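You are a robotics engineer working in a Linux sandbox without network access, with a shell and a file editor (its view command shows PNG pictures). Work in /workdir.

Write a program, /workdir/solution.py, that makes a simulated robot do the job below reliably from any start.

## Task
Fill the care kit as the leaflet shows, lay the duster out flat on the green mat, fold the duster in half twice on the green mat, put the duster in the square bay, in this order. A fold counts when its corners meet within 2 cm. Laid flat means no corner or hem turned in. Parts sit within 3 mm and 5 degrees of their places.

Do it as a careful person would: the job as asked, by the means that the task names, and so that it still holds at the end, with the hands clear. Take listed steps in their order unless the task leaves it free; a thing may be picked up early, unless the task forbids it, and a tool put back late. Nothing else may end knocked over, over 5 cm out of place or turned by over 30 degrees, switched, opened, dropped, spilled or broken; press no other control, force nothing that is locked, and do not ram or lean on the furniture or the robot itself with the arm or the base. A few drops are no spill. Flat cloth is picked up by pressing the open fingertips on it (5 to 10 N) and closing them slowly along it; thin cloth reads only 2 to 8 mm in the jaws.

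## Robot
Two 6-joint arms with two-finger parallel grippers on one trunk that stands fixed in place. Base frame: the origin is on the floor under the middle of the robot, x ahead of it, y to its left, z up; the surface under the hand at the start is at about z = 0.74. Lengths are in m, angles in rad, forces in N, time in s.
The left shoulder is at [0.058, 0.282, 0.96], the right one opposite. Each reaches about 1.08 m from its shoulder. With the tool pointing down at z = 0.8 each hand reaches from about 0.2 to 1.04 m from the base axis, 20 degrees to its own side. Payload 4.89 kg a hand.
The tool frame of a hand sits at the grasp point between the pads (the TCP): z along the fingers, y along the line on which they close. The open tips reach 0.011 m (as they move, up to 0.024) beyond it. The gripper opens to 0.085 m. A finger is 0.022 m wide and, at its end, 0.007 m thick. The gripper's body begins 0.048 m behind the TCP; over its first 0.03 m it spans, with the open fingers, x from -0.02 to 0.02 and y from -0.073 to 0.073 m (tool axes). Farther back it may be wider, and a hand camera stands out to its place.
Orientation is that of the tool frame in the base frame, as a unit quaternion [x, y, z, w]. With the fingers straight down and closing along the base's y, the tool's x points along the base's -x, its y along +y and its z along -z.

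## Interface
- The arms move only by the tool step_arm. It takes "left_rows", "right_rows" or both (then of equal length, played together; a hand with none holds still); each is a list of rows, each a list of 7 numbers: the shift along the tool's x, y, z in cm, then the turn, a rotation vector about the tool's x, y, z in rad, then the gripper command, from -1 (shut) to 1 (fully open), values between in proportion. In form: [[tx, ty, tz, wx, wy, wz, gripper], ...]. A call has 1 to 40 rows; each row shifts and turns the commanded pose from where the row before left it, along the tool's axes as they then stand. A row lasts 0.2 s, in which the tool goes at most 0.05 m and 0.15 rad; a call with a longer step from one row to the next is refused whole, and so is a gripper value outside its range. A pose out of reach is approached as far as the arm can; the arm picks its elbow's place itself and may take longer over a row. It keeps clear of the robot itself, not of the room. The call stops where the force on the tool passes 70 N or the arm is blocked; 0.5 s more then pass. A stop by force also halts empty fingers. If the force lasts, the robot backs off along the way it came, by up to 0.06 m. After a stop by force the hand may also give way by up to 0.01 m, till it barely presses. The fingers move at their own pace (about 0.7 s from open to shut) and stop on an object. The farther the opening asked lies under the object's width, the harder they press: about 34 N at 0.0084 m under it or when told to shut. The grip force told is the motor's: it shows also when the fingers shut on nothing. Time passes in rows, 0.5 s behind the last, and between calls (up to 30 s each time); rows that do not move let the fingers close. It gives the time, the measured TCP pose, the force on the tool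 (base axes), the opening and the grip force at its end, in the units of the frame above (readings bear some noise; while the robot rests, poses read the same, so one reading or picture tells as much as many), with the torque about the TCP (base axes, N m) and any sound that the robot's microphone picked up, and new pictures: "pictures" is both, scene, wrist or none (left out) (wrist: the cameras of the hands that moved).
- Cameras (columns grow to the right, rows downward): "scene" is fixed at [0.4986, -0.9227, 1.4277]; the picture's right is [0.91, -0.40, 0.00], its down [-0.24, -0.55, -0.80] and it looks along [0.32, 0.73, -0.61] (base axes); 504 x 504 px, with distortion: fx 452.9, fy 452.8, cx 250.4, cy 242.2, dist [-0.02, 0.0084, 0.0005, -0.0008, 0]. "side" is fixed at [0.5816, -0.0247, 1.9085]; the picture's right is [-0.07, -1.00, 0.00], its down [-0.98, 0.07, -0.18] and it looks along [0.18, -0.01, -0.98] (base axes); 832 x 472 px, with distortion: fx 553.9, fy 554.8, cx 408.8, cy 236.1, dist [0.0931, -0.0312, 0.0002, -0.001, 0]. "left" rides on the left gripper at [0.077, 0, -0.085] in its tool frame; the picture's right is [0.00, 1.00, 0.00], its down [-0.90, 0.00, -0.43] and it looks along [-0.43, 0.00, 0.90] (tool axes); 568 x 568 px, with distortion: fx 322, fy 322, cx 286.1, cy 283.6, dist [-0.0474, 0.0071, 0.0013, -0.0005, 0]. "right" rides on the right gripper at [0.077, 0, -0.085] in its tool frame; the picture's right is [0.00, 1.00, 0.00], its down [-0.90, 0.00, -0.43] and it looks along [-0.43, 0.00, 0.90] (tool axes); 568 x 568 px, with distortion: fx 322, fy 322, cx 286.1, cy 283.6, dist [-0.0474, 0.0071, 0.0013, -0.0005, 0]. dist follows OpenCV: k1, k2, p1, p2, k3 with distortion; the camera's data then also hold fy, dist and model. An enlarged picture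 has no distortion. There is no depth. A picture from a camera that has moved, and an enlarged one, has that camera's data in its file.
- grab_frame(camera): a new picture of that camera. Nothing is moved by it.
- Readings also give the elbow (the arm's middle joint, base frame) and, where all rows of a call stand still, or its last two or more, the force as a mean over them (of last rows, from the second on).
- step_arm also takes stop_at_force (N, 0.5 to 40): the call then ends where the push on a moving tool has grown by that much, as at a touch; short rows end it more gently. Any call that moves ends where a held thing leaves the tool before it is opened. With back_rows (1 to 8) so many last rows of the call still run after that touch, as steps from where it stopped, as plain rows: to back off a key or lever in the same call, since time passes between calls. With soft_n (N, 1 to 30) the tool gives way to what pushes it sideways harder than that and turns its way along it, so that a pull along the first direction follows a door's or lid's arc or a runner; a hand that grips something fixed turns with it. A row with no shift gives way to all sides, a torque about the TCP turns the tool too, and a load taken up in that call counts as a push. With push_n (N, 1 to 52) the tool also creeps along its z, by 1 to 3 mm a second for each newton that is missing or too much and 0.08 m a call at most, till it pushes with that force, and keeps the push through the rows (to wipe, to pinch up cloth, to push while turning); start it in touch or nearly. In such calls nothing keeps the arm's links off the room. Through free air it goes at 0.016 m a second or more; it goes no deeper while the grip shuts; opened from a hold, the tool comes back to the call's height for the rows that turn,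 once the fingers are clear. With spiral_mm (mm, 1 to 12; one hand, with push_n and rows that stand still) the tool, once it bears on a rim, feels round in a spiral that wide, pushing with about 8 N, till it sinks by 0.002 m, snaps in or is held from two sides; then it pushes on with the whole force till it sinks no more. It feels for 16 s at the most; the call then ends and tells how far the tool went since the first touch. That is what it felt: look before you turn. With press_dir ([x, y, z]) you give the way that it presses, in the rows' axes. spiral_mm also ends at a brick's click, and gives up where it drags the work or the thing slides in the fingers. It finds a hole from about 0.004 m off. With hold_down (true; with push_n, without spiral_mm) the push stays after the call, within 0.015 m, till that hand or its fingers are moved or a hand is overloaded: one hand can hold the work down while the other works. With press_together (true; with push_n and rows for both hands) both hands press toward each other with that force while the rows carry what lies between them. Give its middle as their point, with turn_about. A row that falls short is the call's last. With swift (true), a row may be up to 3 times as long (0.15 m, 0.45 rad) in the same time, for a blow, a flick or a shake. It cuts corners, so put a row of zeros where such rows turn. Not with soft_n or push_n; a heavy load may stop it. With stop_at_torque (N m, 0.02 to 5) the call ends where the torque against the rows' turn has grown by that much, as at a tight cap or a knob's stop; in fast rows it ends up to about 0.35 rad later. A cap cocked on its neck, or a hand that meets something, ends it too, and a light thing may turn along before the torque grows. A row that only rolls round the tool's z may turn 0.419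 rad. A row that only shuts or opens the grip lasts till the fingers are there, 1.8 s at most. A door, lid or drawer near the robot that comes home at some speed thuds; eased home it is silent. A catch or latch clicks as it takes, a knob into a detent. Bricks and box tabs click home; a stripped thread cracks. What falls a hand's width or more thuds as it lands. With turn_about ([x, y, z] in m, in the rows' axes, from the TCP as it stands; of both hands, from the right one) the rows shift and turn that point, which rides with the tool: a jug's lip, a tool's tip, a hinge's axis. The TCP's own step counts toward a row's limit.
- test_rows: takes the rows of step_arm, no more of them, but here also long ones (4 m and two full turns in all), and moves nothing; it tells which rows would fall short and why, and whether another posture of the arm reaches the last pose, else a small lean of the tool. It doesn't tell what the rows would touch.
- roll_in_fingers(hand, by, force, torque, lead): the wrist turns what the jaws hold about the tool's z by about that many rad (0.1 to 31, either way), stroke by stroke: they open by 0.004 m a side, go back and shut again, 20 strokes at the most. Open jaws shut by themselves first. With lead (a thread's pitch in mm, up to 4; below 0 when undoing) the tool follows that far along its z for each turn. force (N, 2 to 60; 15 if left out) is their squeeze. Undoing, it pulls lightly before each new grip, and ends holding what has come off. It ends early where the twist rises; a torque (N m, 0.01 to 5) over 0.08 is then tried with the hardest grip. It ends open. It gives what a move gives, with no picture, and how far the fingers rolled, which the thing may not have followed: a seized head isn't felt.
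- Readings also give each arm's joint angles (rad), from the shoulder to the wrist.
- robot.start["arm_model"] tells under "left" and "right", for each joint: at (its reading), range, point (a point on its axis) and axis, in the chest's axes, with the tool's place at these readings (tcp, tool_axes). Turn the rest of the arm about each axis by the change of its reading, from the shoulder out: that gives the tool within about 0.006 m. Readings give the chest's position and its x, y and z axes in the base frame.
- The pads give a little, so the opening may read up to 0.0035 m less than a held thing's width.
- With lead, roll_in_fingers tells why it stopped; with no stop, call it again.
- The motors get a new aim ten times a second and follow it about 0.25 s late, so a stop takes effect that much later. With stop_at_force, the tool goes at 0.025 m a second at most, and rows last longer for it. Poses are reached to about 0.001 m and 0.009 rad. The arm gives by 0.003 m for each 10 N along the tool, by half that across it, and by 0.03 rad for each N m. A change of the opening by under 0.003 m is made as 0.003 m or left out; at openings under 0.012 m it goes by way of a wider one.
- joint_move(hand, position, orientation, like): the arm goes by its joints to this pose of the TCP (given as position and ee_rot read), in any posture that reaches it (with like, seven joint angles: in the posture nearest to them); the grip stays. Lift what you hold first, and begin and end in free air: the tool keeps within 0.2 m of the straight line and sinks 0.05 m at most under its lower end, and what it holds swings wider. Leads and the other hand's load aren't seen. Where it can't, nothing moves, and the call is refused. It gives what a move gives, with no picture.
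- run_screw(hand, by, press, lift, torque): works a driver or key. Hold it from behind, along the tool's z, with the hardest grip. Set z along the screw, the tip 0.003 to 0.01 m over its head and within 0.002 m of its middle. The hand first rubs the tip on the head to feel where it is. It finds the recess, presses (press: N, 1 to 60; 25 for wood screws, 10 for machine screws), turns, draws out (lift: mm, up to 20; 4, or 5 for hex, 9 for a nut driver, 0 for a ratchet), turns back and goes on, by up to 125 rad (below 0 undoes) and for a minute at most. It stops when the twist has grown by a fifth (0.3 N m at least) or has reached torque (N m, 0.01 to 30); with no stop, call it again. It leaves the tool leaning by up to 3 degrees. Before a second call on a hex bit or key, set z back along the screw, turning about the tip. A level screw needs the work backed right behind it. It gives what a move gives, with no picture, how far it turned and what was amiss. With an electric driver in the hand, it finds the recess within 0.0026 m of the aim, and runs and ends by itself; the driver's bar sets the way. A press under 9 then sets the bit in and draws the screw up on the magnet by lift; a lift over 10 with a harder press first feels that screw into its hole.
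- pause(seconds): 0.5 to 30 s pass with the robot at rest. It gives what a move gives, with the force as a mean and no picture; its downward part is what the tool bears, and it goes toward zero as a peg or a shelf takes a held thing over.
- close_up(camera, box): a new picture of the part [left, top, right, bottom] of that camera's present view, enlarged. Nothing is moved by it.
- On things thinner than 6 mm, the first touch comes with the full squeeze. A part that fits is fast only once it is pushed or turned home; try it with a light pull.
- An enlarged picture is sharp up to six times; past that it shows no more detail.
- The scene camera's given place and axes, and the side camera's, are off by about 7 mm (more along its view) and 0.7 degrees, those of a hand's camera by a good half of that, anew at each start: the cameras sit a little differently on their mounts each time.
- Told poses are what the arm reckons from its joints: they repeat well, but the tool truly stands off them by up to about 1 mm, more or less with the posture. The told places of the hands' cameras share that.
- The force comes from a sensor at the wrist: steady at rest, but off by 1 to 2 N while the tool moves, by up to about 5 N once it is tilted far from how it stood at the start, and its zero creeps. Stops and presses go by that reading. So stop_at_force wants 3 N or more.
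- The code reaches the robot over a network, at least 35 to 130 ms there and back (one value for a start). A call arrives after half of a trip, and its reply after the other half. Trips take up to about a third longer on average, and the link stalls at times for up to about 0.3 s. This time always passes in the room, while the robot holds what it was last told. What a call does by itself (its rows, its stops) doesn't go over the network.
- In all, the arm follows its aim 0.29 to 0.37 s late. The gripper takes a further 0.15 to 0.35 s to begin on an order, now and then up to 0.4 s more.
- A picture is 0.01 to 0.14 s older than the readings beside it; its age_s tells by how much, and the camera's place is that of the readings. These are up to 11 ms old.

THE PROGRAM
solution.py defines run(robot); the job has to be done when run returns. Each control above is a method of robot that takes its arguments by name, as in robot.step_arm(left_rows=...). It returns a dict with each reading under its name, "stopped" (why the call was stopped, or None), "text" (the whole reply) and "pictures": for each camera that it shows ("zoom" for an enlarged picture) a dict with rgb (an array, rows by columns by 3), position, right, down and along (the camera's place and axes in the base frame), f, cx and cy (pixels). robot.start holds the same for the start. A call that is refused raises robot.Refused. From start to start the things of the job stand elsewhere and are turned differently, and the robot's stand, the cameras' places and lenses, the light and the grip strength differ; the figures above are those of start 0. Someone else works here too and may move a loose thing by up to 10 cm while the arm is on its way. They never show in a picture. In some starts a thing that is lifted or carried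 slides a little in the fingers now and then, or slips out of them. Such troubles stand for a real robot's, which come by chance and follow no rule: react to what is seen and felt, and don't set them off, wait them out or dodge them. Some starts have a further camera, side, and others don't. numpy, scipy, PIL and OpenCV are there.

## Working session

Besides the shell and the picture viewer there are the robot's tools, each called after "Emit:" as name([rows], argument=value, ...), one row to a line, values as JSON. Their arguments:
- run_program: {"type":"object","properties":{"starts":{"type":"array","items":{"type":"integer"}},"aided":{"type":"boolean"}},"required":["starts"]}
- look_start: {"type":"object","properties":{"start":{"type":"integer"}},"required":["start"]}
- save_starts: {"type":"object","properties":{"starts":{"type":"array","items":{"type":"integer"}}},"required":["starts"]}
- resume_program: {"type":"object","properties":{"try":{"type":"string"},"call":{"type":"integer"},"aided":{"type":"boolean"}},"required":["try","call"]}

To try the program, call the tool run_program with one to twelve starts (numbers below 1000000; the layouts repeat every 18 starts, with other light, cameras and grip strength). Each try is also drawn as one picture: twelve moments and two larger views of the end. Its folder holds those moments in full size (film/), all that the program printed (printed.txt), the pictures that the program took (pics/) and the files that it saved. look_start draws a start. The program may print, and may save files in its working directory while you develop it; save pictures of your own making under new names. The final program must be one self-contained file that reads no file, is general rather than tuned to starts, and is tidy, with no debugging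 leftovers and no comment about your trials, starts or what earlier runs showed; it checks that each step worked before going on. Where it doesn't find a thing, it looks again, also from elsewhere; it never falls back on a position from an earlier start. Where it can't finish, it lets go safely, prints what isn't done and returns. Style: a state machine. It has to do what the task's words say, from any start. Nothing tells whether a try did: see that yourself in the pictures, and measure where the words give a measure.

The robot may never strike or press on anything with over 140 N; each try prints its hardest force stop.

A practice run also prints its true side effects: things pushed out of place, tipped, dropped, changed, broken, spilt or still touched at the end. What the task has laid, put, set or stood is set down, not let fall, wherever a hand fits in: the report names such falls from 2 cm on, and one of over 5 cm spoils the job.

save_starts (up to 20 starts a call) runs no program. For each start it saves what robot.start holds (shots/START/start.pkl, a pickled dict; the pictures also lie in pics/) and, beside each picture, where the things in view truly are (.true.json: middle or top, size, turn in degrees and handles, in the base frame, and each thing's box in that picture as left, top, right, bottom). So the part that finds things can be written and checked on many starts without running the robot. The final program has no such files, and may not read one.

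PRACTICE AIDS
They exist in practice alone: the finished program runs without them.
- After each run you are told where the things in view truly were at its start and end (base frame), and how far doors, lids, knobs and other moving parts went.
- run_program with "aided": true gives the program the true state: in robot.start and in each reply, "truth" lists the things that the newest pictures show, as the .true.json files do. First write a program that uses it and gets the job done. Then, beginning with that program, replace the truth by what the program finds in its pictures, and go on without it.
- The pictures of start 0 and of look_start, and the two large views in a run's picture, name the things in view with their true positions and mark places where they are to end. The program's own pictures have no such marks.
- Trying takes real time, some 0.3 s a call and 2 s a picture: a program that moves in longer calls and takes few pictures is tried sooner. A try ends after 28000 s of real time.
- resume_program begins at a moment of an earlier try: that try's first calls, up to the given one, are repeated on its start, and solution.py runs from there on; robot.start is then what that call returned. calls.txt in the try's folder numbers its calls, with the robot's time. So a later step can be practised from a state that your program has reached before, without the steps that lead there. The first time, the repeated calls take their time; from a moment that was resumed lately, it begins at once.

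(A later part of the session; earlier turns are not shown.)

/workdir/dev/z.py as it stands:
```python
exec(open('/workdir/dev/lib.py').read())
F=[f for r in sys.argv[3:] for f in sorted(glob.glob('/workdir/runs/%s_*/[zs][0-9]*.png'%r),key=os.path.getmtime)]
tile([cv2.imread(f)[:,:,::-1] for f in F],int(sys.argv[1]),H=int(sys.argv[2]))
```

Emit:
resume_program(try="031_start41", call=155, aided=true)

```text
start 41: the program ran to its end; ended at 476 s after 32 calls; force stops 0; side effects: none; picture: runs/042_start41/film.png
truly, at the start (base frame, m): wax tin middle [0.761, 0.271, 0.753], turned -130.0 degrees; horsehair brush middle [0.619, 0.165, 0.756], turned -153.0 degrees; balm bottle middle [0.717, 0.155, 0.779], turned 28.0 degrees; edge slicker middle [0.801, 0.351, 0.771], turned -61.0 degrees; duster middle [0.873, 0.178, 0.758], its own corners [[0.896, 0.301, 0.741], [0.901, 0.198, 0.741], [0.909, 0.027, 0.741], [0.828, 0.225, 0.742]], 28% lying open; green mat top [0.79, -0.11, 0.74], turned -90.0 degrees; square bay top [0.738, -0.42, 0.745], turned -90.0 degrees; care kit tray middle [0.78, -0.42, 0.751], turned -90.0 degrees; door lever middle [0.389, 0.672, 1.021], turned to -0.0 degrees (shut 0.0, open 40.0)
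truly, at the end (base frame, m): wax tin middle [0.625, 0.499, 0.753], turned -52.0 degrees; horsehair brush middle [0.619, 0.165, 0.756], turned -153.0 degrees; balm bottle middle [0.692, 0.489, 0.779], turned 111.0 degrees; edge slicker middle [0.801, 0.351, 0.771], turned -61.0 degrees; duster middle [0.737, -0.415, 0.75], its own corners [[0.665, -0.344, 0.748], [0.675, -0.342, 0.752], [0.667, -0.349, 0.756], [0.663, -0.346, 0.746]], 26% lying open; green mat top [0.79, -0.11, 0.74], turned -90.0 degrees; square bay top [0.738, -0.42, 0.745], turned -90.0 degrees; care kit tray middle [0.78, -0.42, 0.751], turned -90.0 degrees; care kit leaflet middle [1.073, -0.368, 0.873], turned -89.0 degrees; door lever middle [0.389, 0.672, 1.021], turned to -0.0 degrees (shut 0.0, open 40.0)
truly, parts that move: door lever turns from 0 (shut) to 40 (open) degrees: -0 at the start, -0 to -0 on the way, -0 at the end
```

Emit:
resume_program(try="031_start41", call=155, aided=true)

```text
start 41: the program ran to its end; ended at 475 s after 29 calls; force stops 0; side effects: none; picture: runs/043_start41/film.png
truly, at the start (base frame, m): wax tin middle [0.761, 0.271, 0.753], turned -130.0 degrees; horsehair brush middle [0.619, 0.165, 0.756], turned -153.0 degrees; balm bottle middle [0.717, 0.155, 0.779], turned 28.0 degrees; edge slicker middle [0.801, 0.351, 0.771], turned -61.0 degrees; duster middle [0.873, 0.178, 0.758], its own corners [[0.896, 0.301, 0.741], [0.901, 0.198, 0.741], [0.909, 0.027, 0.741], [0.828, 0.225, 0.742]], 28% lying open; green mat top [0.79, -0.11, 0.74], turned -90.0 degrees; square bay top [0.738, -0.42, 0.745], turned -90.0 degrees; care kit tray middle [0.78, -0.42, 0.751], turned -90.0 degrees; door lever middle [0.389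, 0.672, 1.021], turned to -0.0 degrees (shut 0.0, open 40.0)
truly, at the end (base frame, m): wax tin middle [0.625, 0.499, 0.753], turned -52.0 degrees; horsehair brush middle [0.619, 0.165, 0.756], turned -153.0 degrees; balm bottle middle [0.692, 0.489, 0.779], turned 111.0 degrees; edge slicker middle [0.801, 0.351, 0.771], turned -61.0 degrees; duster middle [0.738, -0.423, 0.75], its own corners [[0.673, -0.343, 0.748], [0.683, -0.351, 0.752], [0.679, -0.358, 0.756], [0.671, -0.342, 0.746]], 26% lying open; green mat top [0.79, -0.11, 0.74], turned -90.0 degrees; square bay top [0.737, -0.42, 0.745], turned -90.0 degrees; care kit tray middle [0.78, -0.42, 0.751], turned -90.0 degrees; care kit leaflet middle [1.073, -0.368, 0.873], turned -89.0 degrees; door lever middle [0.389, 0.672, 1.021], turned to -0.0 degrees (shut 0.0, open 40.0)
truly, parts that move: door lever turns from 0 (shut) to 40 (open) degrees: -0 at the start, -0 to -0 on the way, -0 at the end
```

```bash
cd /workdir; for r in 042 043; do grep 'SHAPE\|False\|TEXT\|SCENE\|take' runs/${r}_*/log.txt | cut -c1-220; done; python3 dev/z.py 6 260 042 043
```

```text
SHAPE 0  area 0.263 open 0.27 top 0.763 box [0.6983, -0.0448, 0.0324] [151.0, 152.0] flaw 3 cuts [9, 3, 6, 4] D [15, 17, 2, 8, 16, 16] corners [[0.634, -0.126, 0.743], [0.626, -0.113, 0.744], [0.624, -0.116, 0.751], [0.6
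SHAPE 1  area 0.262 open 0.26 top 0.76 box [0.7386, -0.1088, -0.0039] [153.0, 150.0] flaw 4 cuts [3, 3, 2, 8] D [15, 18, 2, 8, 16, 16] corners [[0.657, -0.044, 0.743], [0.67, -0.037, 0.744], [0.668, -0.035, 0.751], [0.65
pack() -> take
   #16 t=452/106 rest<take<play  l[0.6203, 0.2889, 0.9804] F[-0.1, -0.3, 0.8] w15.9 
   #17 t=456/108 hover<take<play  r[0.7387, -0.1993, 0.7939] F[-3.5, -0.8, -0.1] w50.5 
   #18 t=458/109 take<play {'stop_at_force': 3} r[0.7385, -0.1995, 0.7775] F[-2.9, 0.0, -0.6] w50.5 STOP stopped in row 10 (right hand): the force on the tool changed by as much as was asked; the
   #19 t=461/112 take<play  r[0.7395, -0.159, 0.7791] F[-3.2, -1.0, 0.0] w50.5 
SCENE under [[0.656, -0.04, 0.743], [0.669, -0.032, 0.744], [0.667, -0.03, 0.751], [0.656, -0.04, 0.741]]
   #22 t=463/118 take<play  r[0.7386, -0.1743, 0.7665] F[-4.5, -0.5, -0.1] w9.9 STOP stopped in row 7 (right hand): the held thing left the tool; the commanded pose is now the
SCENE grip [[0.656, -0.036, 0.742], [0.669, -0.03, 0.744], [0.666, -0.033, 0.75], [0.655, -0.037, 0.741]]
   #25 t=465/124 follow<carry<take  r[0.7385, -0.201, 0.8089] F[-2.7, 0.4, -0.8] w2.9 
   #26 t=470/133 follow<carry<take  r[0.7379, -0.4829, 0.7811] F[-2.8, 0.4, 1.5] w2.9 
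SCENE down [[0.665, -0.344, 0.748], [0.676, -0.342, 0.752], [0.668, -0.349, 0.756], [0.663, -0.346, 0.746]]
   #29 t=471/138 slip_off<take<play  r[0.7378, -0.483, 0.7812] F[-3.2, -0.1, 1.1] w15.9 
   #30 t=474/141 slip_off<take<play  r[0.738, -0.4699, 0.8596] F[-0.4, -0.4, -0.3] w15.9 
SHAPE 2  area 0.261 open 0.26 top 0.766 box [0.7425, -0.4177, -0.0328] [154.0, 150.0] flaw 5 cuts [0, 4, 1, 6] D [11, 11, 3, 11, 10, 14] corners [[0.665, -0.344, 0.748], [0.675, -0.342, 0.752], [0.667, -0.349, 0.756], [0
SHAPE 0  area 0.263 open 0.27 top 0.761 box [0.6978, -0.0443, 0.0242] [151.0, 152.0] flaw 3 cuts [10, 3, 3, 4] D [14, 17, 2, 7, 16, 15] corners [[0.633, -0.125, 0.743], [0.625, -0.113, 0.744], [0.623, -0.115, 0.75], [0.6
SHAPE 1  area 0.262 open 0.27 top 0.76 box [0.7393, -0.1077, 0.0009] [154.0, 150.0] flaw 3 cuts [2, 4, 2, 11] D [15, 17, 2, 7, 16, 16] corners [[0.657, -0.044, 0.743], [0.67, -0.036, 0.744], [0.668, -0.034, 0.75], [0.657
pack() -> take
   #16 t=452/81 rest<take<play  l[0.6205, 0.29, 0.9802] F[0.2, -0.5, 0.5] w15.9 
   #17 t=454/83 hover<pinch<take  r[0.7403, -0.1632, 0.7971] F[-0.1, -0.2, 0.7] w49.9 
   #18 t=457/85 pinch<take<play {'stop_at_force': 4} r[0.7395, -0.1633, 0.7645] F[-0.9, -0.1, 2.5] w49.9 
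   #19 t=458/88 pinch<take<play {'push_n': 9} r[0.7395, -0.1631, 0.7638] F[-2.2, 0.0, 6.7] w49.9 
   #20 t=461/98 pinch<take<play {'push_n': 9} r[0.7405, -0.1463, 0.7676] F[-0.4, -1.7, 8.4] w3.2 
   #21 t=462/103 follow<carry<take  r[0.7407, -0.1763, 0.8107] F[-0.9, 0.4, 0.2] w3.2 
   #22 t=467/119 follow<carry<take  r[0.7366, -0.4701, 0.7835] F[-0.7, 0.2, 1.9] w3.2 
SCENE down [[0.673, -0.344, 0.748], [0.683, -0.351, 0.752], [0.68, -0.358, 0.756], [0.671, -0.343, 0.746]]
   #25 t=469/124 let_go<take<play {'stop_at_force': 3} r[0.7372, -0.4702, 0.7824] F[-1.2, 0.1, 2.5] w3.2 STOP stopped in row 2 (right hand): the force on the tool changed by as much as was asked; the 
   #26 t=470/127 let_go<take<play  r[0.7371, -0.4702, 0.7814] F[-0.9, 0.3, 0.5] w24.1 
   #27 t=472/130 let_go<take<play  r[0.7362, -0.4698, 0.8519] F[-1.3, 0.2, -0.1] w24.1 
SHAPE 2  area 0.254 open 0.26 top 0.772 box [0.7421, -0.4209, -0.0651] [151.0, 148.0] flaw 3 cuts [4, 10, 1, 4] D [13, 20, 3, 9, 18, 16] corners [[0.673, -0.343, 0.748], [0.683, -0.351, 0.752], [0.679, -0.358, 0.756], [0
```

View /workdir/dev/m.png

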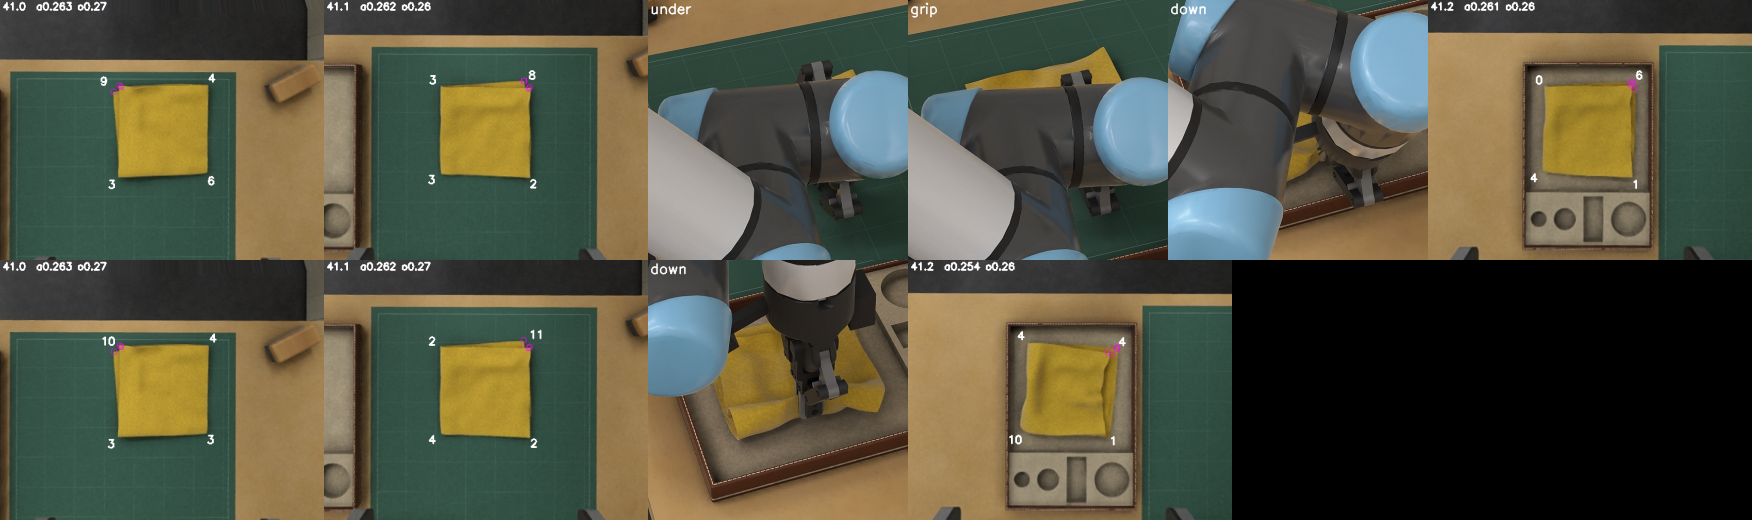

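```bash
cd /workdir; wc -l src/*.py; cat src/a_head.py src/m_arms.py src/n_station.py src/y_run.py
```

```text
   88 src/a_head.py
  220 src/b_view.py
  122 src/c_parts.py
   69 src/d_tray.py
  109 src/e_shape.py
  136 src/m_arms.py
   68 src/n_station.py
  318 src/p_kit.py
  193 src/q_cloth.py
  232 src/r_spread.py
  113 src/s_fold.py
   25 src/y_run.py
 1693 total
"""Fills the leather care kit, then spreads, folds and packs the duster.

The job is a state machine (see Job.run). Every state looks before it acts, checks its own
result and names the state that follows. All places come from the hand cameras, which are
first calibrated on the edges of the green mat.
"""
from collections import Counter, namedtuple

import cv2
import numpy as np
from scipy import ndimage
from scipy.optimize import least_squares
from scipy.spatial.transform import Rotation as Rot

HANDS = ("left", "right")
SIDE = {"left": 1.0, "right": -1.0}
UP = np.array([0.0, 0.0, 1.0])

BENCH_Z = 0.74
MAT_SIDE = 0.38
DUSTER_SIDE = 0.30


# ---------------------------------------------------------------- geometry

def unit(v):
    v = np.asarray(v, float)
    return v / (np.linalg.norm(v, axis=-1, keepdims=True) + 1e-12)


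def norm(v):
    return np.linalg.norm(v, axis=-1)


def heading(angle):
    return np.array([np.cos(angle), np.sin(angle)])


def bearing(v):
    return float(np.arctan2(v[1], v[0]))


def across(v):
    """The plane vector v turned a quarter turn to the left."""
    v = np.asarray(v, float)
    return np.stack([-v[..., 1], v[..., 0]], -1)


def wrap(angle, period=2 * np.pi):
    return (angle + period / 2) % period - period / 2


def lifted(xy, height=0.0):
    """Plane points as space points, so high over the bench."""
    xy = np.asarray(xy, float)[..., :2]
    return np.concatenate([xy, np.full(xy.shape[:-1] + (1,), BENCH_Z + height)], -1)


def placed(local, pose):
    """Points given in a thing's own plane frame, for the thing at pose (x, y, yaw)."""
    local = np.asarray(local, float)
    ahead = heading(pose[2])
    return np.asarray(pose[:2]) + local[..., :1] * ahead + local[..., 1:2] * across(ahead)


def box_outline(half_x, half_y, count, trim=0.0):
    """Points on a centred rectangle, and their outward normals."""
    run = np.linspace(-1, 1, count)[:, None]
    points, normals = [], []
    for normal, out, along in (((1, 0), half_x, half_y), ((-1, 0), half_x, half_y),
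                               ((0, 1), half_y, half_x), ((0, -1), half_y, half_x)):
        points.append(np.multiply(normal, out) + run * across(normal) * (along - trim))
        normals.append(np.tile(normal, (count, 1)))
    return np.concatenate(points), np.concatenate(normals).astype(float)


def ring(count):
    angles = np.arange(count) * 2 * np.pi / count
    return np.stack([np.cos(angles), np.sin(angles)], -1)


def gap_to_segment(point, a, b):
    share = np.clip(np.sum((point - a) * (b - a), -1) / (np.sum((b - a) ** 2) + 1e-12), 0, 1)
    return norm(point - a - np.multiply.outer(share, b - a))


class Trouble(Exception):
    """A step cannot be done."""


# ---------------------------------------------------------------- moving the hands

OPEN, SHUT = 0.085, 0.0
TRAVEL, CARRY, CREEP = 0.22, 0.09, 0.02
CLEAR = 0.135
MOST_ROLL = 2.95
ARM_FOOT = {hand: np.array([0.06, 0.42 * SIDE[hand]]) for hand in HANDS}

# A waypoint. What is None stays as it is; gap is the opening asked from its first row on.
Aim = namedtuple("Aim", "place turn gap speed rows", defaults=(None, None, None, TRAVEL, 1))


def tool(yaw=0.0):
    """Fingers down and turned by yaw."""
    return Rot.from_euler("z", yaw) * Rot.from_quat([0, 1, 0, 0])


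def leaning(toward):
    """The turn that makes upright fingers point toward this plane vector, by its length in rad."""
    return Rot.from_rotvec([toward[1], -toward[0], 0])


def tip_reach(gap):
    """How far the fingertips stand beyond the TCP at this opening."""
    return np.interp(gap, (0.03, 0.045, 0.06, OPEN), (0.0245, 0.023, 0.0195, 0.0105))


def yaw_of(turn):
    return bearing(-turn.apply((1, 0, 0)))


def stretch_of(hand, xy):
    return norm(np.asarray(xy)[..., :2] - ARM_FOOT[hand])


def arm_bearing(hand, xy):
    """The way in which the arm points when its hand is upright over xy."""
    return bearing(np.asarray(xy)[:2] - ARM_FOOT[hand]) + SIDE[hand] * np.arcsin(0.133 / stretch_of(hand, xy))


def roll_of(hand, xy, yaw):
    """How far the wrist is rolled for this yaw over xy."""
    return wrap(yaw - arm_bearing(hand, xy))


def unwound(hand, xy, yaw):
    """The same yaw, within the one full turn through which the wrist can roll."""
    return arm_bearing(hand, xy) + roll_of(hand, xy, yaw)


def room_between(places):
    """How far the two arms stay apart, seen from above, with the hands upright at these places."""
    lines = []
    for hand, xy in zip(HANDS, places):
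        way = heading(arm_bearing(hand, xy))
        wrist = xy - 0.1 * way
        forearm = wrist + SIDE[hand] * 0.133 * across(way)
        lines.append(np.vstack([np.linspace(xy, wrist, 4), np.linspace(wrist, forearm, 5),
                                np.linspace(forearm, forearm - 0.4 * way, 12)]))
    return norm(lines[0][:, None] - lines[1]).min()


class Arms:
    """Plays waypoints given in the base frame, and keeps the latest readings."""

    def __init__(self, robot):
        self.robot = robot
        self.reading = robot.start
        self.gap = dict.fromkeys(HANDS, OPEN)

    def place(self, hand):
        return np.array(self.reading[hand + "_position"], float)

    def turn(self, hand):
        return Rot.from_quat(self.reading[hand + "_ee_rot"])

    def width(self, hand):
        return self.reading[hand + "_gripper_width"]

    def force(self, hand):
        return np.array(self.reading[hand + "_wrist_force"], float)

    def reached(self, hand, aim):
        return norm(self.place(hand) - aim.place) < 0.02

    def rows(self, paths):
        """The rows of step_arm for each hand's list of aims; the lists are played together."""
        at = {hand: (self.place(hand), self.turn(hand)) for hand in paths}
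        rows = {hand: [] for hand in paths}
        for aims in zip(*paths.values()):
            legs, count = {}, 1
            for hand, aim in zip(paths, aims):
                place, turn = at[hand]
                at[hand] = (place if aim.place is None else np.asarray(aim.place, float),
                            turn if aim.turn is None else aim.turn)
                self.gap[hand] = self.gap[hand] if aim.gap is None else aim.gap
                shift, twist = at[hand][0] - place, (turn.inv() * at[hand][1]).as_rotvec()
                legs[hand] = turn, shift, twist
                count = max(count, aim.rows, int(np.ceil(max(norm(shift) / aim.speed * 5, norm(twist) / 0.14))))
            for hand, (turn, shift, twist) in legs.items():
                grip = np.clip(2 * self.gap[hand] / OPEN - 1, -1, 1)
                for row in range(count):
                    step = (turn * Rot.from_rotvec(twist * row / count)).inv().apply(shift * 100 / count)
                    rows[hand].append([float(v) for v in (*step, *(twist / count), grip)])
        return rows

    def together(self, paths, **options):
        """Moves the hands. Tells whether all rows were played."""
        rows = self.rows(paths)
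        for first in range(0, max(map(len, rows.values())), 40):
            part = {hand + "_rows": rows[hand][first:first + 40] for hand in rows}
            self.reading = self.robot.step_arm(**part, **options)
            if self.reading["stopped"]:
                return False
        return True

    def move(self, hand, *aims, **options):
        return self.together({hand: aims}, **options)

    def approach(self, hand, place, turn=None, gap=None):
        """Aims that lead a hand to a place over the top of all that stands on the bench."""
        here, level = self.place(hand), BENCH_Z + CLEAR
        first, last = (np.append(end[:2], max(end[2], level)) for end in (here, place))
        turn = self.turn(hand) if turn is None else turn
        halfway = tool((unwound(hand, here, yaw_of(self.turn(hand))) + unwound(hand, place, yaw_of(turn))) / 2)
        return [Aim(first), Aim((first + last) / 2, halfway, gap), Aim(last, turn), Aim(place)]

    def settle(self, hand, place, turn, tolerance):
        """Corrects the hand's pose until the readings agree with it."""
        for _ in range(5):
            if norm((self.place(hand) - place)[:2]) < tolerance and (self.turn(hand).inv() * turn).magnitude() < 0.006:
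                break
            if not self.move(hand, Aim(place, turn), Aim()):
                break


# ---------------------------------------------------------------- looking round the bench

class Station:
    """The hands with their cameras, and the place of the mat that all else is reckoned from."""

    def __init__(self, robot):
        self.robot = robot
        self.arms = Arms(robot)
        self.mount = dict.fromkeys(HANDS)
        self.bench = dict.fromkeys(HANDS)
        self.mat = self.edge = None

    def on_mat(self, ahead, left):
        return placed((ahead, left), self.mat)

    def snap(self, hand):
        picture = self.robot.grab_frame(camera=hand)["pictures"][hand]
        return View(picture, mount=self.mount[hand], bench=self.bench[hand])

    def look(self, hand, xy, height, yaw=0.0):
        """A picture from the open hand held so high over xy, or as near to that as it reaches."""
        out = np.asarray(xy, float) - ARM_FOOT[hand]
        out *= min(1.0, np.interp(height, (0.13, 0.33, 0.41), (0.89, 0.835, 0.785)) / norm(out))
        place = lifted(ARM_FOOT[hand] + out, height)
        self.make_room(hand, place)
        self.arms.move(hand, *self.arms.approach(hand, place, tool(yaw), OPEN), Aim())
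        return self.snap(hand)

    def rest_place(self, hand):
        side = 0.0 if self.mat is None else self.mat[1]
        return np.array([0.62, side + 0.40 * SIDE[hand], BENCH_Z + 0.24])

    def rest(self, *hands):
        self.arms.together({h: self.arms.approach(h, self.rest_place(h), tool()) for h in hands})

    def make_room(self, hand, place):
        """Takes the other hand out of the way of a hand that is to go to place."""
        other = HANDS[hand == "left"]
        if (place[1] - self.arms.place(other)[1]) * SIDE[hand] < 0.33:
            self.rest(other)

    def find_mat(self):
        pictures = self.robot.start["pictures"]
        views = [View(picture, on_hand=name in HANDS) for name, picture in pictures.items()]
        for hand, side in (("right", -0.15), ("left", 0.15), ("right", -0.45), ("left", 0.45)):
            self.mat = spot_mat(views)
            if self.mat is not None:
                return
            views.append(self.look(hand, (0.7, side), 0.3))
        raise Trouble("the green mat is not to be seen")

    def calibrate(self, hand):
        """Finds how the hand's camera sits, from three views of the mat's edges."""
        side, views = SIDE[hand], []
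        for shift in (0.0, 0.04):
            for ahead, left, height, yaw in ((-0.04, 0.06, 0.30, 0.0), (-0.05, 0.10, 0.26, -1.57),
                                             (-0.09, 0.14, 0.15, 0.7)):
                views.append(self.look(hand, self.on_mat(ahead - shift, side * left), height + shift, side * yaw))
            fit = fit_mat(views, self.mat)
            edge = None if fit is None else fit_bench_edge(views, fit[0])
            if edge is not None:
                (self.mat, self.mount[hand]), self.edge = fit, edge
                rgb = np.concatenate([view.rgb for view in views])
                self.bench[hand] = np.median(tones(rgb[is_wood(rgb)]), 0)
                return
        raise Trouble("the %s camera does not show the edges of the mat" % hand)


# ---------------------------------------------------------------- the state machine

def run(robot):
    station = Station(robot)
    duster = Duster(station)
    spreading = Spreading(duster)
    kit = Kit(station, spreading.survey)
    folding = Folding(duster, kit, spreading)
    spreading.then = folding.fold_once

    def prepare():
        station.find_mat()
        for hand in HANDS:
            station.calibrate(hand)
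        return kit.find_part

    state = prepare
    try:
        while state is not None:
            state = state()
    except (Trouble, robot.Refused) as trouble:
        print("Not done:", trouble)
    station.rest(*HANDS)
```

```bash
cd /workdir; cat src/q_cloth.py src/s_fold.py
```

```text
# ---------------------------------------------------------------- handling the duster

# Where the fingertips are to meet, along which line they close, and from what opening.
# With stay, the hand follows so that the finger that closing points to stays in its place.
Pinch = namedtuple("Pinch", "xy closing gap stay", defaults=(0.0,))


def reach_at(height):
    """How far from its foot an upright hand reaches with its TCP so high over the bench."""
    return np.interp(height, (0.03, 0.13, 0.33, 0.43), (0.912, 0.895, 0.835, 0.775))


class Duster:
    """Finding, pinching, carrying and letting go of the duster. Places are those of the fingertips."""

    def __init__(self, station):
        self.station, self.arms = station, station.arms
        self.yaw = dict.fromkeys(HANDS, 0.0)
        self.lean = dict.fromkeys(HANDS, np.zeros(2))
        self.shape = self.expected = None

    # ---- looking

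    def find(self):
        """Looks for the duster, first where it is expected, and keeps its whole outline."""
        station = self.station
        if any(lean.any() for lean in self.lean.values()):
            station.rest(*HANDS)
            self.lean = dict.fromkeys(HANDS, np.zeros(2))
        places = [station.on_mat(*place) for place in ((0.06, 0.3), (0.0, 0.0), (0.0, -0.35), (0.0, 0.5))]
        for place in [self.expected] * (self.expected is not None) + places:
            shape = self.outline([self.look_at(place)])
            if shape.found and len(shape.unseen):
                place = shape.unseen.mean(0)
                shape = self.outline(shape.views + [self.look_at(place, np.pi / 2 * (place[0] > shape.middle[0]))])
            if shape.found:
                self.shape, self.expected = shape, shape.middle
                return shape
        raise Trouble("the duster is not to be seen")

    def outline(self, views):
        return Shape(views, Plan(self.station.on_mat(0.06, 0.0), 0.32, 0.75, 0.002))

    def look_at(self, xy, turned=0.0):
        hand = HANDS[int(xy[1] < 0)]
        return self.station.look(hand, (max(xy[0], 0.7), xy[1] + SIDE[hand] * 0.02), 0.33, -SIDE[hand] * turned)

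    def look_at_corners(self):
        """Adds a view from straight above each corner, in which a raised corner does not pass for a flat one."""
        views = list(self.shape.views)
        for corner in sorted(self.shape.box_corners(), key=lambda corner: corner.xy[1]):
            hand = HANDS[int(corner.xy[1] < self.shape.middle[1])]
            views.append(self.station.look(hand, corner.xy + 0.077 * corner.inward, 0.15, bearing(corner.inward)))
        shape = self.outline(views)
        self.shape = shape if shape.found else self.find()
        return self.shape

    # ---- handling

    def tips(self, hand):
        return self.arms.place(hand) + self.arms.turn(hand).apply(tip_reach(self.arms.gap[hand]) * UP)

    def aim(self, hand, xy, height, trail=(0.0, 0.0), gap=SHUT, level=False, **options):
        """Fingertips to a place, pointing toward trail, and leaning outward as far as they must to reach it.

        With level they lean outward only in the way that keeps both fingertips equally low.
        """
        out = np.asarray(xy[:2]) - 0.24 * (self.lean[hand] + trail) - ARM_FOOT[hand]
        way = heading(self.yaw[hand]) if level else unit(out)
        share, most = way @ unit(out), 0.6 if level else 0.95
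        more = max(norm(out) - reach_at(height + 0.025), 0) / 0.22 * share / max(share ** 2, 0.05)
        turn = leaning(trail + np.clip(more, -most, most) * way) * leaning(self.lean[hand]) * tool(self.yaw[hand])
        low_edge = 0.011 * abs(turn.apply((1, 0, 0))[2])
        return Aim(lifted(xy, height + low_edge) - turn.apply(tip_reach(gap) * UP), turn, gap, **options)

    def face(self, hand, xy, closing, inward=None):
        """Sets the hand's yaw so that it closes along a line, if it can with its camera on the side away from inward."""
        ahead = across(closing)
        inward = heading(-SIDE[hand] * 0.6) if inward is None else inward
        yaw = bearing(ahead if ahead @ inward > 0 else -ahead)
        self.yaw[hand] = unwound(hand, xy, yaw if abs(roll_of(hand, xy, yaw)) < MOST_ROLL else yaw + np.pi)

    def holds(self, hand):
        return self.arms.gap[hand] == SHUT and self.arms.width(hand) > 0.0007

    def hover(self, aims):
        """Brings the hands from above to these aims. Tells whether they are there."""
        done = self.arms.together({h: self.arms.approach(h, aim.place, aim.turn, aim.gap) for h, aim in aims.items()})
        return done and all(self.arms.reached(h, aim) for h, aim in aims.items())

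    def pinch(self, pinches, over=0.02):
        """Presses the open fingertips on the cloth and closes them along it. Tells whether all hands hold cloth."""
        arms = self.arms
        if len(pinches) == 1:
            (hand, pinch), = pinches.items()
            self.face(hand, pinch.xy, pinch.closing)
            self.station.make_room(hand, pinch.xy)
        else:
            for hand, other in zip(HANDS, HANDS[::-1]):
                self.face(hand, pinches[hand].xy, pinches[hand].closing, pinches[other].xy - pinches[hand].xy)
            self.station.rest(*HANDS)
        above = {h: self.aim(h, p.xy, over, gap=p.gap, level=True) for h, p in pinches.items()}
        if not self.hover(above):
            return False
        arms.together({h: [self.aim(h, p.xy, 0.003, gap=p.gap, level=True, speed=CREEP)] for h, p in pinches.items()},
                      stop_at_force=4)
        arms.together({h: [Aim(rows=2)] for h in pinches}, push_n=9)
        arms.together({h: self.stroke(h, p) for h, p in pinches.items()}, push_n=9)
        return all(map(self.holds, pinches))

    def stroke(self, hand, pinch):
        """Aims that shut the fingers slowly."""
        way = pinch.gap - 0.013
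        shift = np.append((pinch.stay * way / 2 + 0.0005) * pinch.closing, 0.0)
        return [Aim(self.arms.place(hand) + share * shift, gap=pinch.gap - share * way)
                for share in (0.25, 0.5, 0.75, 1.0)] + [Aim(gap=SHUT, rows=2)]

    def carry(self, ways, **options):
        """Leads the fingertips along ways, lists of (xy, height). Tells whether the cloth is still held."""
        return self.follow({h: [self.aim(h, *point, **options) for point in way] for h, way in ways.items()})

    def follow(self, paths):
        return self.arms.together(paths) and all(self.holds(h) and self.arms.reached(h, paths[h][-1]) for h in paths)

    def swing(self, xy, direction):
        """Carries what hangs between the hands to xy, turning it so that the line from right to left has this direction."""
        left, right = (self.tips(hand) for hand in HANDS)
        middle, half, height = (left + right)[:2] / 2, norm((left - right)[:2]) / 2, left[2] - BENCH_Z
        step = wrap(direction - bearing(left - right)) / 5
        paths = {hand: [] for hand in HANDS}
        for count in range(1, 6):
            for hand in HANDS:
                self.yaw[hand] += step
                self.lean[hand] = placed(self.lean[hand], (0, 0, step))
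                place = middle + count / 5 * (xy - middle) + SIDE[hand] * half * heading(direction - (5 - count) * step)
                paths[hand].append(self.aim(hand, place, height, speed=0.1))
        return self.follow(paths)

    def let_go(self, hands, gap=0.036, floor=0.004):
        """Lowers the hands until they touch or are at floor, opens them and lifts them."""
        arms = self.arms
        here = {h: self.tips(h) for h in hands}
        if any(place[2] > BENCH_Z + floor + 0.025 for place in here.values()):
            arms.together({h: [self.aim(h, here[h], floor + 0.025, level=True, speed=CARRY)] for h in hands})
        arms.together({h: [self.aim(h, here[h], floor, level=True, speed=CREEP)] for h in hands}, stop_at_force=3)
        arms.together({h: [Aim(gap=gap)] for h in hands})
        arms.together({h: [Aim(arms.place(h) + rise * UP, speed=speed) for rise, speed in ((0.02, 0.05), (0.07, CARRY))]
                       for h in hands})

    def slide(self, starts, ends, gap=SHUT, turn=0.0):
        """Presses the fingertips on the cloth and slides it over the mat."""
        arms = self.arms
        if self.hover({h: self.aim(h, xy, 0.03, gap=gap) for h, xy in starts.items()}):
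            arms.together({h: [self.aim(h, xy, 0.001, gap=gap, speed=CREEP)] for h, xy in starts.items()}, stop_at_force=3)
            self.yaw = {h: yaw + turn for h, yaw in self.yaw.items()}
            arms.together({h: [Aim(rows=2), self.aim(h, xy, self.tips(h)[2] - BENCH_Z, gap=gap, speed=0.04, rows=int(abs(turn) / 0.08))]
                           for h, xy in ends.items()}, push_n=4)
        arms.together({h: [Aim(arms.place(h) + 0.06 * UP, speed=CARRY)] for h in starts})

    def slip_off(self, hands, gap=0.016):
        """Opens the leaning fingers a little and draws them back off the cloth."""
        arms = self.arms
        arms.together({h: [Aim(gap=gap)] for h in hands})
        back = {h: arms.place(h) - 0.025 * arms.turn(h).apply(UP) for h in hands}
        arms.together({h: [Aim(back[h], speed=0.04), Aim(lifted(self.tips(h), 0.12), leaning(self.lean[h]) * tool(self.yaw[h]))]
                       for h in hands})

    def brush(self, corner):
        """Skims outward over a corner with the shut fingers, which turns it back if it stands up."""
        hand = min(HANDS, key=lambda h: stretch_of(h, corner.xy))
        start, end = corner.xy + 0.045 * corner.inward, corner.xy - 0.006 * corner.inward
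        self.face(hand, corner.xy, corner.inward)
        self.station.make_room(hand, corner.xy)
        if self.hover({hand: self.aim(hand, start, 0.02)}):
            self.arms.move(hand, *(self.aim(hand, xy, 0.004, speed=CREEP) for xy in (start, end)), stop_at_force=4)
        self.arms.move(hand, Aim(self.arms.place(hand) + 0.04 * UP, speed=CARRY))

    def shake(self, hand):
        swing = 100 * self.arms.turn(hand).inv().apply((0.0, 0.1, 0.0))
        rows = [[*(way * swing).tolist(), 0, 0, 0, -1] for way in (1, -1) * 3]
        self.arms.reading = self.arms.robot.step_arm(**{hand + "_rows": rows}, swift=True)

    def pull_taut(self):
        """Moves the hands apart until the cloth pulls. Gives half their distance."""
        def half():
            return (self.tips("left") - self.tips("right"))[1] / 2

        way = min(0.205 - half(), 0.06)
        self.arms.together({h: [Aim(self.arms.place(h) + (0, SIDE[h] * way, 0), speed=CREEP / 2)] for h in HANDS},
                           stop_at_force=3)
        return half() - 0.003


# ---------------------------------------------------------------- folding and packing the duster

class Folding:
    """The states that fold the flat duster twice and lay it in the bay.

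    Each fold is made as with a towel: the cloth is pinched on the crease and raised until its
    halves hang together, then drawn in over the edge of the bench, so that no hem is tucked under.
    """

    def __init__(self, duster, kit, spreading):
        self.duster, self.kit, self.spreading, self.station = duster, kit, spreading, duster.station
        self.then = None

    # ---- states

    def fold_once(self):
        duster, shape = self.duster, self.duster.shape
        ahead = heading(shape.pose[2])
        pinches = {}
        for hand in HANDS:
            outward = SIDE[hand] * across(ahead)
            ends = [tip.xy for tip in shape.tips if (tip.xy - shape.middle) @ outward > 0]
            pinches[hand] = Pinch(shape.nearest(np.mean(ends, 0)) - 0.014 * outward, ahead, V.get('gap1', 0.04))
        self.fold(pinches, self.spreading.home[1] - self.station.mat[1], V.get('trail1', 0.5), V.get('edge1', True))
        duster.find()
        return self.fold_again

    def fold_again(self):
        duster, shape = self.duster, self.duster.look_at_corners()
        ahead = heading(shape.pose[2])
        near, far = HANDS if self.station.mat[1] < 0 else HANDS[::-1]
        insets = (0.022, 0.016) if V.get('edge1', True) else (0.016, 0.022)
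        offsets = {near: insets[0] - shape.half[0], far: shape.half[0] - insets[1]}
        duster.lean[near] = 0.4 * ahead
        pinches = {h: Pinch(placed((offsets[h], 0.0), shape.pose), across(ahead), V.get('gap2', 0.065)) for h in HANDS}
        self.fold(pinches, np.clip(-0.04 * SIDE[near] - self.station.mat[1], -0.09, 0.09), V.get('trail2', 0.6), V.get('edge2', True))
        duster.find()
        return self.pack

    def fold(self, pinches, left, trail, edge):
        """Hangs the duster from its crease and lays it on the mat, so far to the left of the middle."""
        duster, station = self.duster, self.station
        done = duster.pinch(pinches)
        crease = duster.tips("left")[:2] - duster.tips("right")[:2]
        half = norm(crease) / 2

        def both(*points):
            return {h: [(station.on_mat(ahead, left + SIDE[h] * half), height, (-lean, 0.0)) for ahead, height, lean in points]
                    for h in HANDS}

        done = done and duster.carry({h: [(duster.tips(h)[:2], 0.15)] for h in HANDS}, speed=0.06)
        done = done and duster.swing(station.on_mat(station.edge - 0.04 if edge else 0.07, left), station.mat[2] + np.pi / 2)
        if edge:
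            done = done and duster.carry(both((station.edge - 0.04, 0.04, 0.0), (station.edge + 0.025, 0.025, trail / 2),
                                              (station.edge + 0.065, 0.02, trail), (-0.065, 0.02, trail), (-0.05, 0.012, trail)), speed=0.07)
        else:
            done = done and duster.carry(both((0.05, 0.135, -trail), (-0.06, 0.07, -trail), (-0.125, 0.012, -trail)), speed=0.07)
        duster.expected = station.on_mat(-0.08, left)
        if done:
            duster.slip_off(HANDS)
        else:
            duster.let_go(HANDS)
        return done

    def pack(self):
        """Turns the packet so that its second crease faces the tray."""
        duster, station, shape = self.duster, self.station, self.duster.shape
        station.rest("left")
        duster.yaw["right"] = shape.pose[2] + np.pi / 2
        duster.expected = np.array([placed(BAY_MIDDLE, self.kit.tray)[0], station.mat[1]])
        duster.slide({"right": shape.pose[:2]}, {"right": duster.expected}, gap=0.08, turn=self.kit.tray[2] - shape.pose[2] - np.pi / 2)
        duster.find()
        return self.take

    def take(self):
        duster, arms, shape, tray = self.duster, self.duster.arms, self.duster.shape, self.kit.tray
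        left, gap = across(heading(shape.pose[2])), V.get('gap3', 0.05)
        foot = shape.nearest(shape.pose[:2] - shape.half[1] * left)
        self.station.rest("left")
        hook = V.get('hook', lambda tag: None)
        if V.get('scoop'):
            lean = V['scoop']
            duster.face("right", foot, left)

            def lower_finger(depth, height, gap, **options):
                return duster.aim("right", foot + (depth + gap / 2 * np.cos(lean)) * left,
                                  height + (gap / 2 + 0.007) * np.sin(lean), lean * left, gap, **options)

            duster.hover({"right": lower_finger(-0.015, 0.015, 0.05)})
            arms.move("right", lower_finger(-0.015, -0.004, 0.05, speed=CREEP / 2), stop_at_force=3)
            floor = duster.tips("right")[2] - BENCH_Z - 0.032 * np.sin(lean) + 0.001
            arms.move("right", lower_finger(-0.015, floor, 0.05), lower_finger(V.get('deep', 0.025), floor, 0.05, speed=0.03))
            hook('under')
            arms.move("right", *(lower_finger(V.get('deep', 0.025), floor + 0.001, gap, rows=2) for gap in (0.035, 0.02, 0.012)), Aim(gap=SHUT, rows=3))
            hook('grip')
            done, trail = duster.holds("right"), 0.7
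        else:
            done, trail = duster.pinch({"right": Pinch(foot + (gap / 2 + V.get('inset3', -0.006)) * left, left, gap, 0.95)}, over=0.035), V.get('trail3', 0.0)
        if done and duster.carry({"right": [(duster.tips("right")[:2] - 0.03 * left, 0.05, trail * left)]}, speed=0.06):
            duster.yaw["right"] += tray[2] - shape.pose[2]
            way = [(placed(BAY_MIDDLE + (0.0, y), tray), height, min(trail, most) * left)
                   for y, height, most in ((0.1, 0.06, 0.7), (-0.02, 0.05, 0.7), (-0.05, 0.02, 0.55))]
            duster.carry({"right": way}, speed=0.08)
            hook('down')
            duster.expected = placed(BAY_MIDDLE, tray)
        if trail:
            duster.slip_off(["right"])
        else:
            duster.let_go(["right"], 0.024, floor=0.012)
        duster.find()
        return self.then
```

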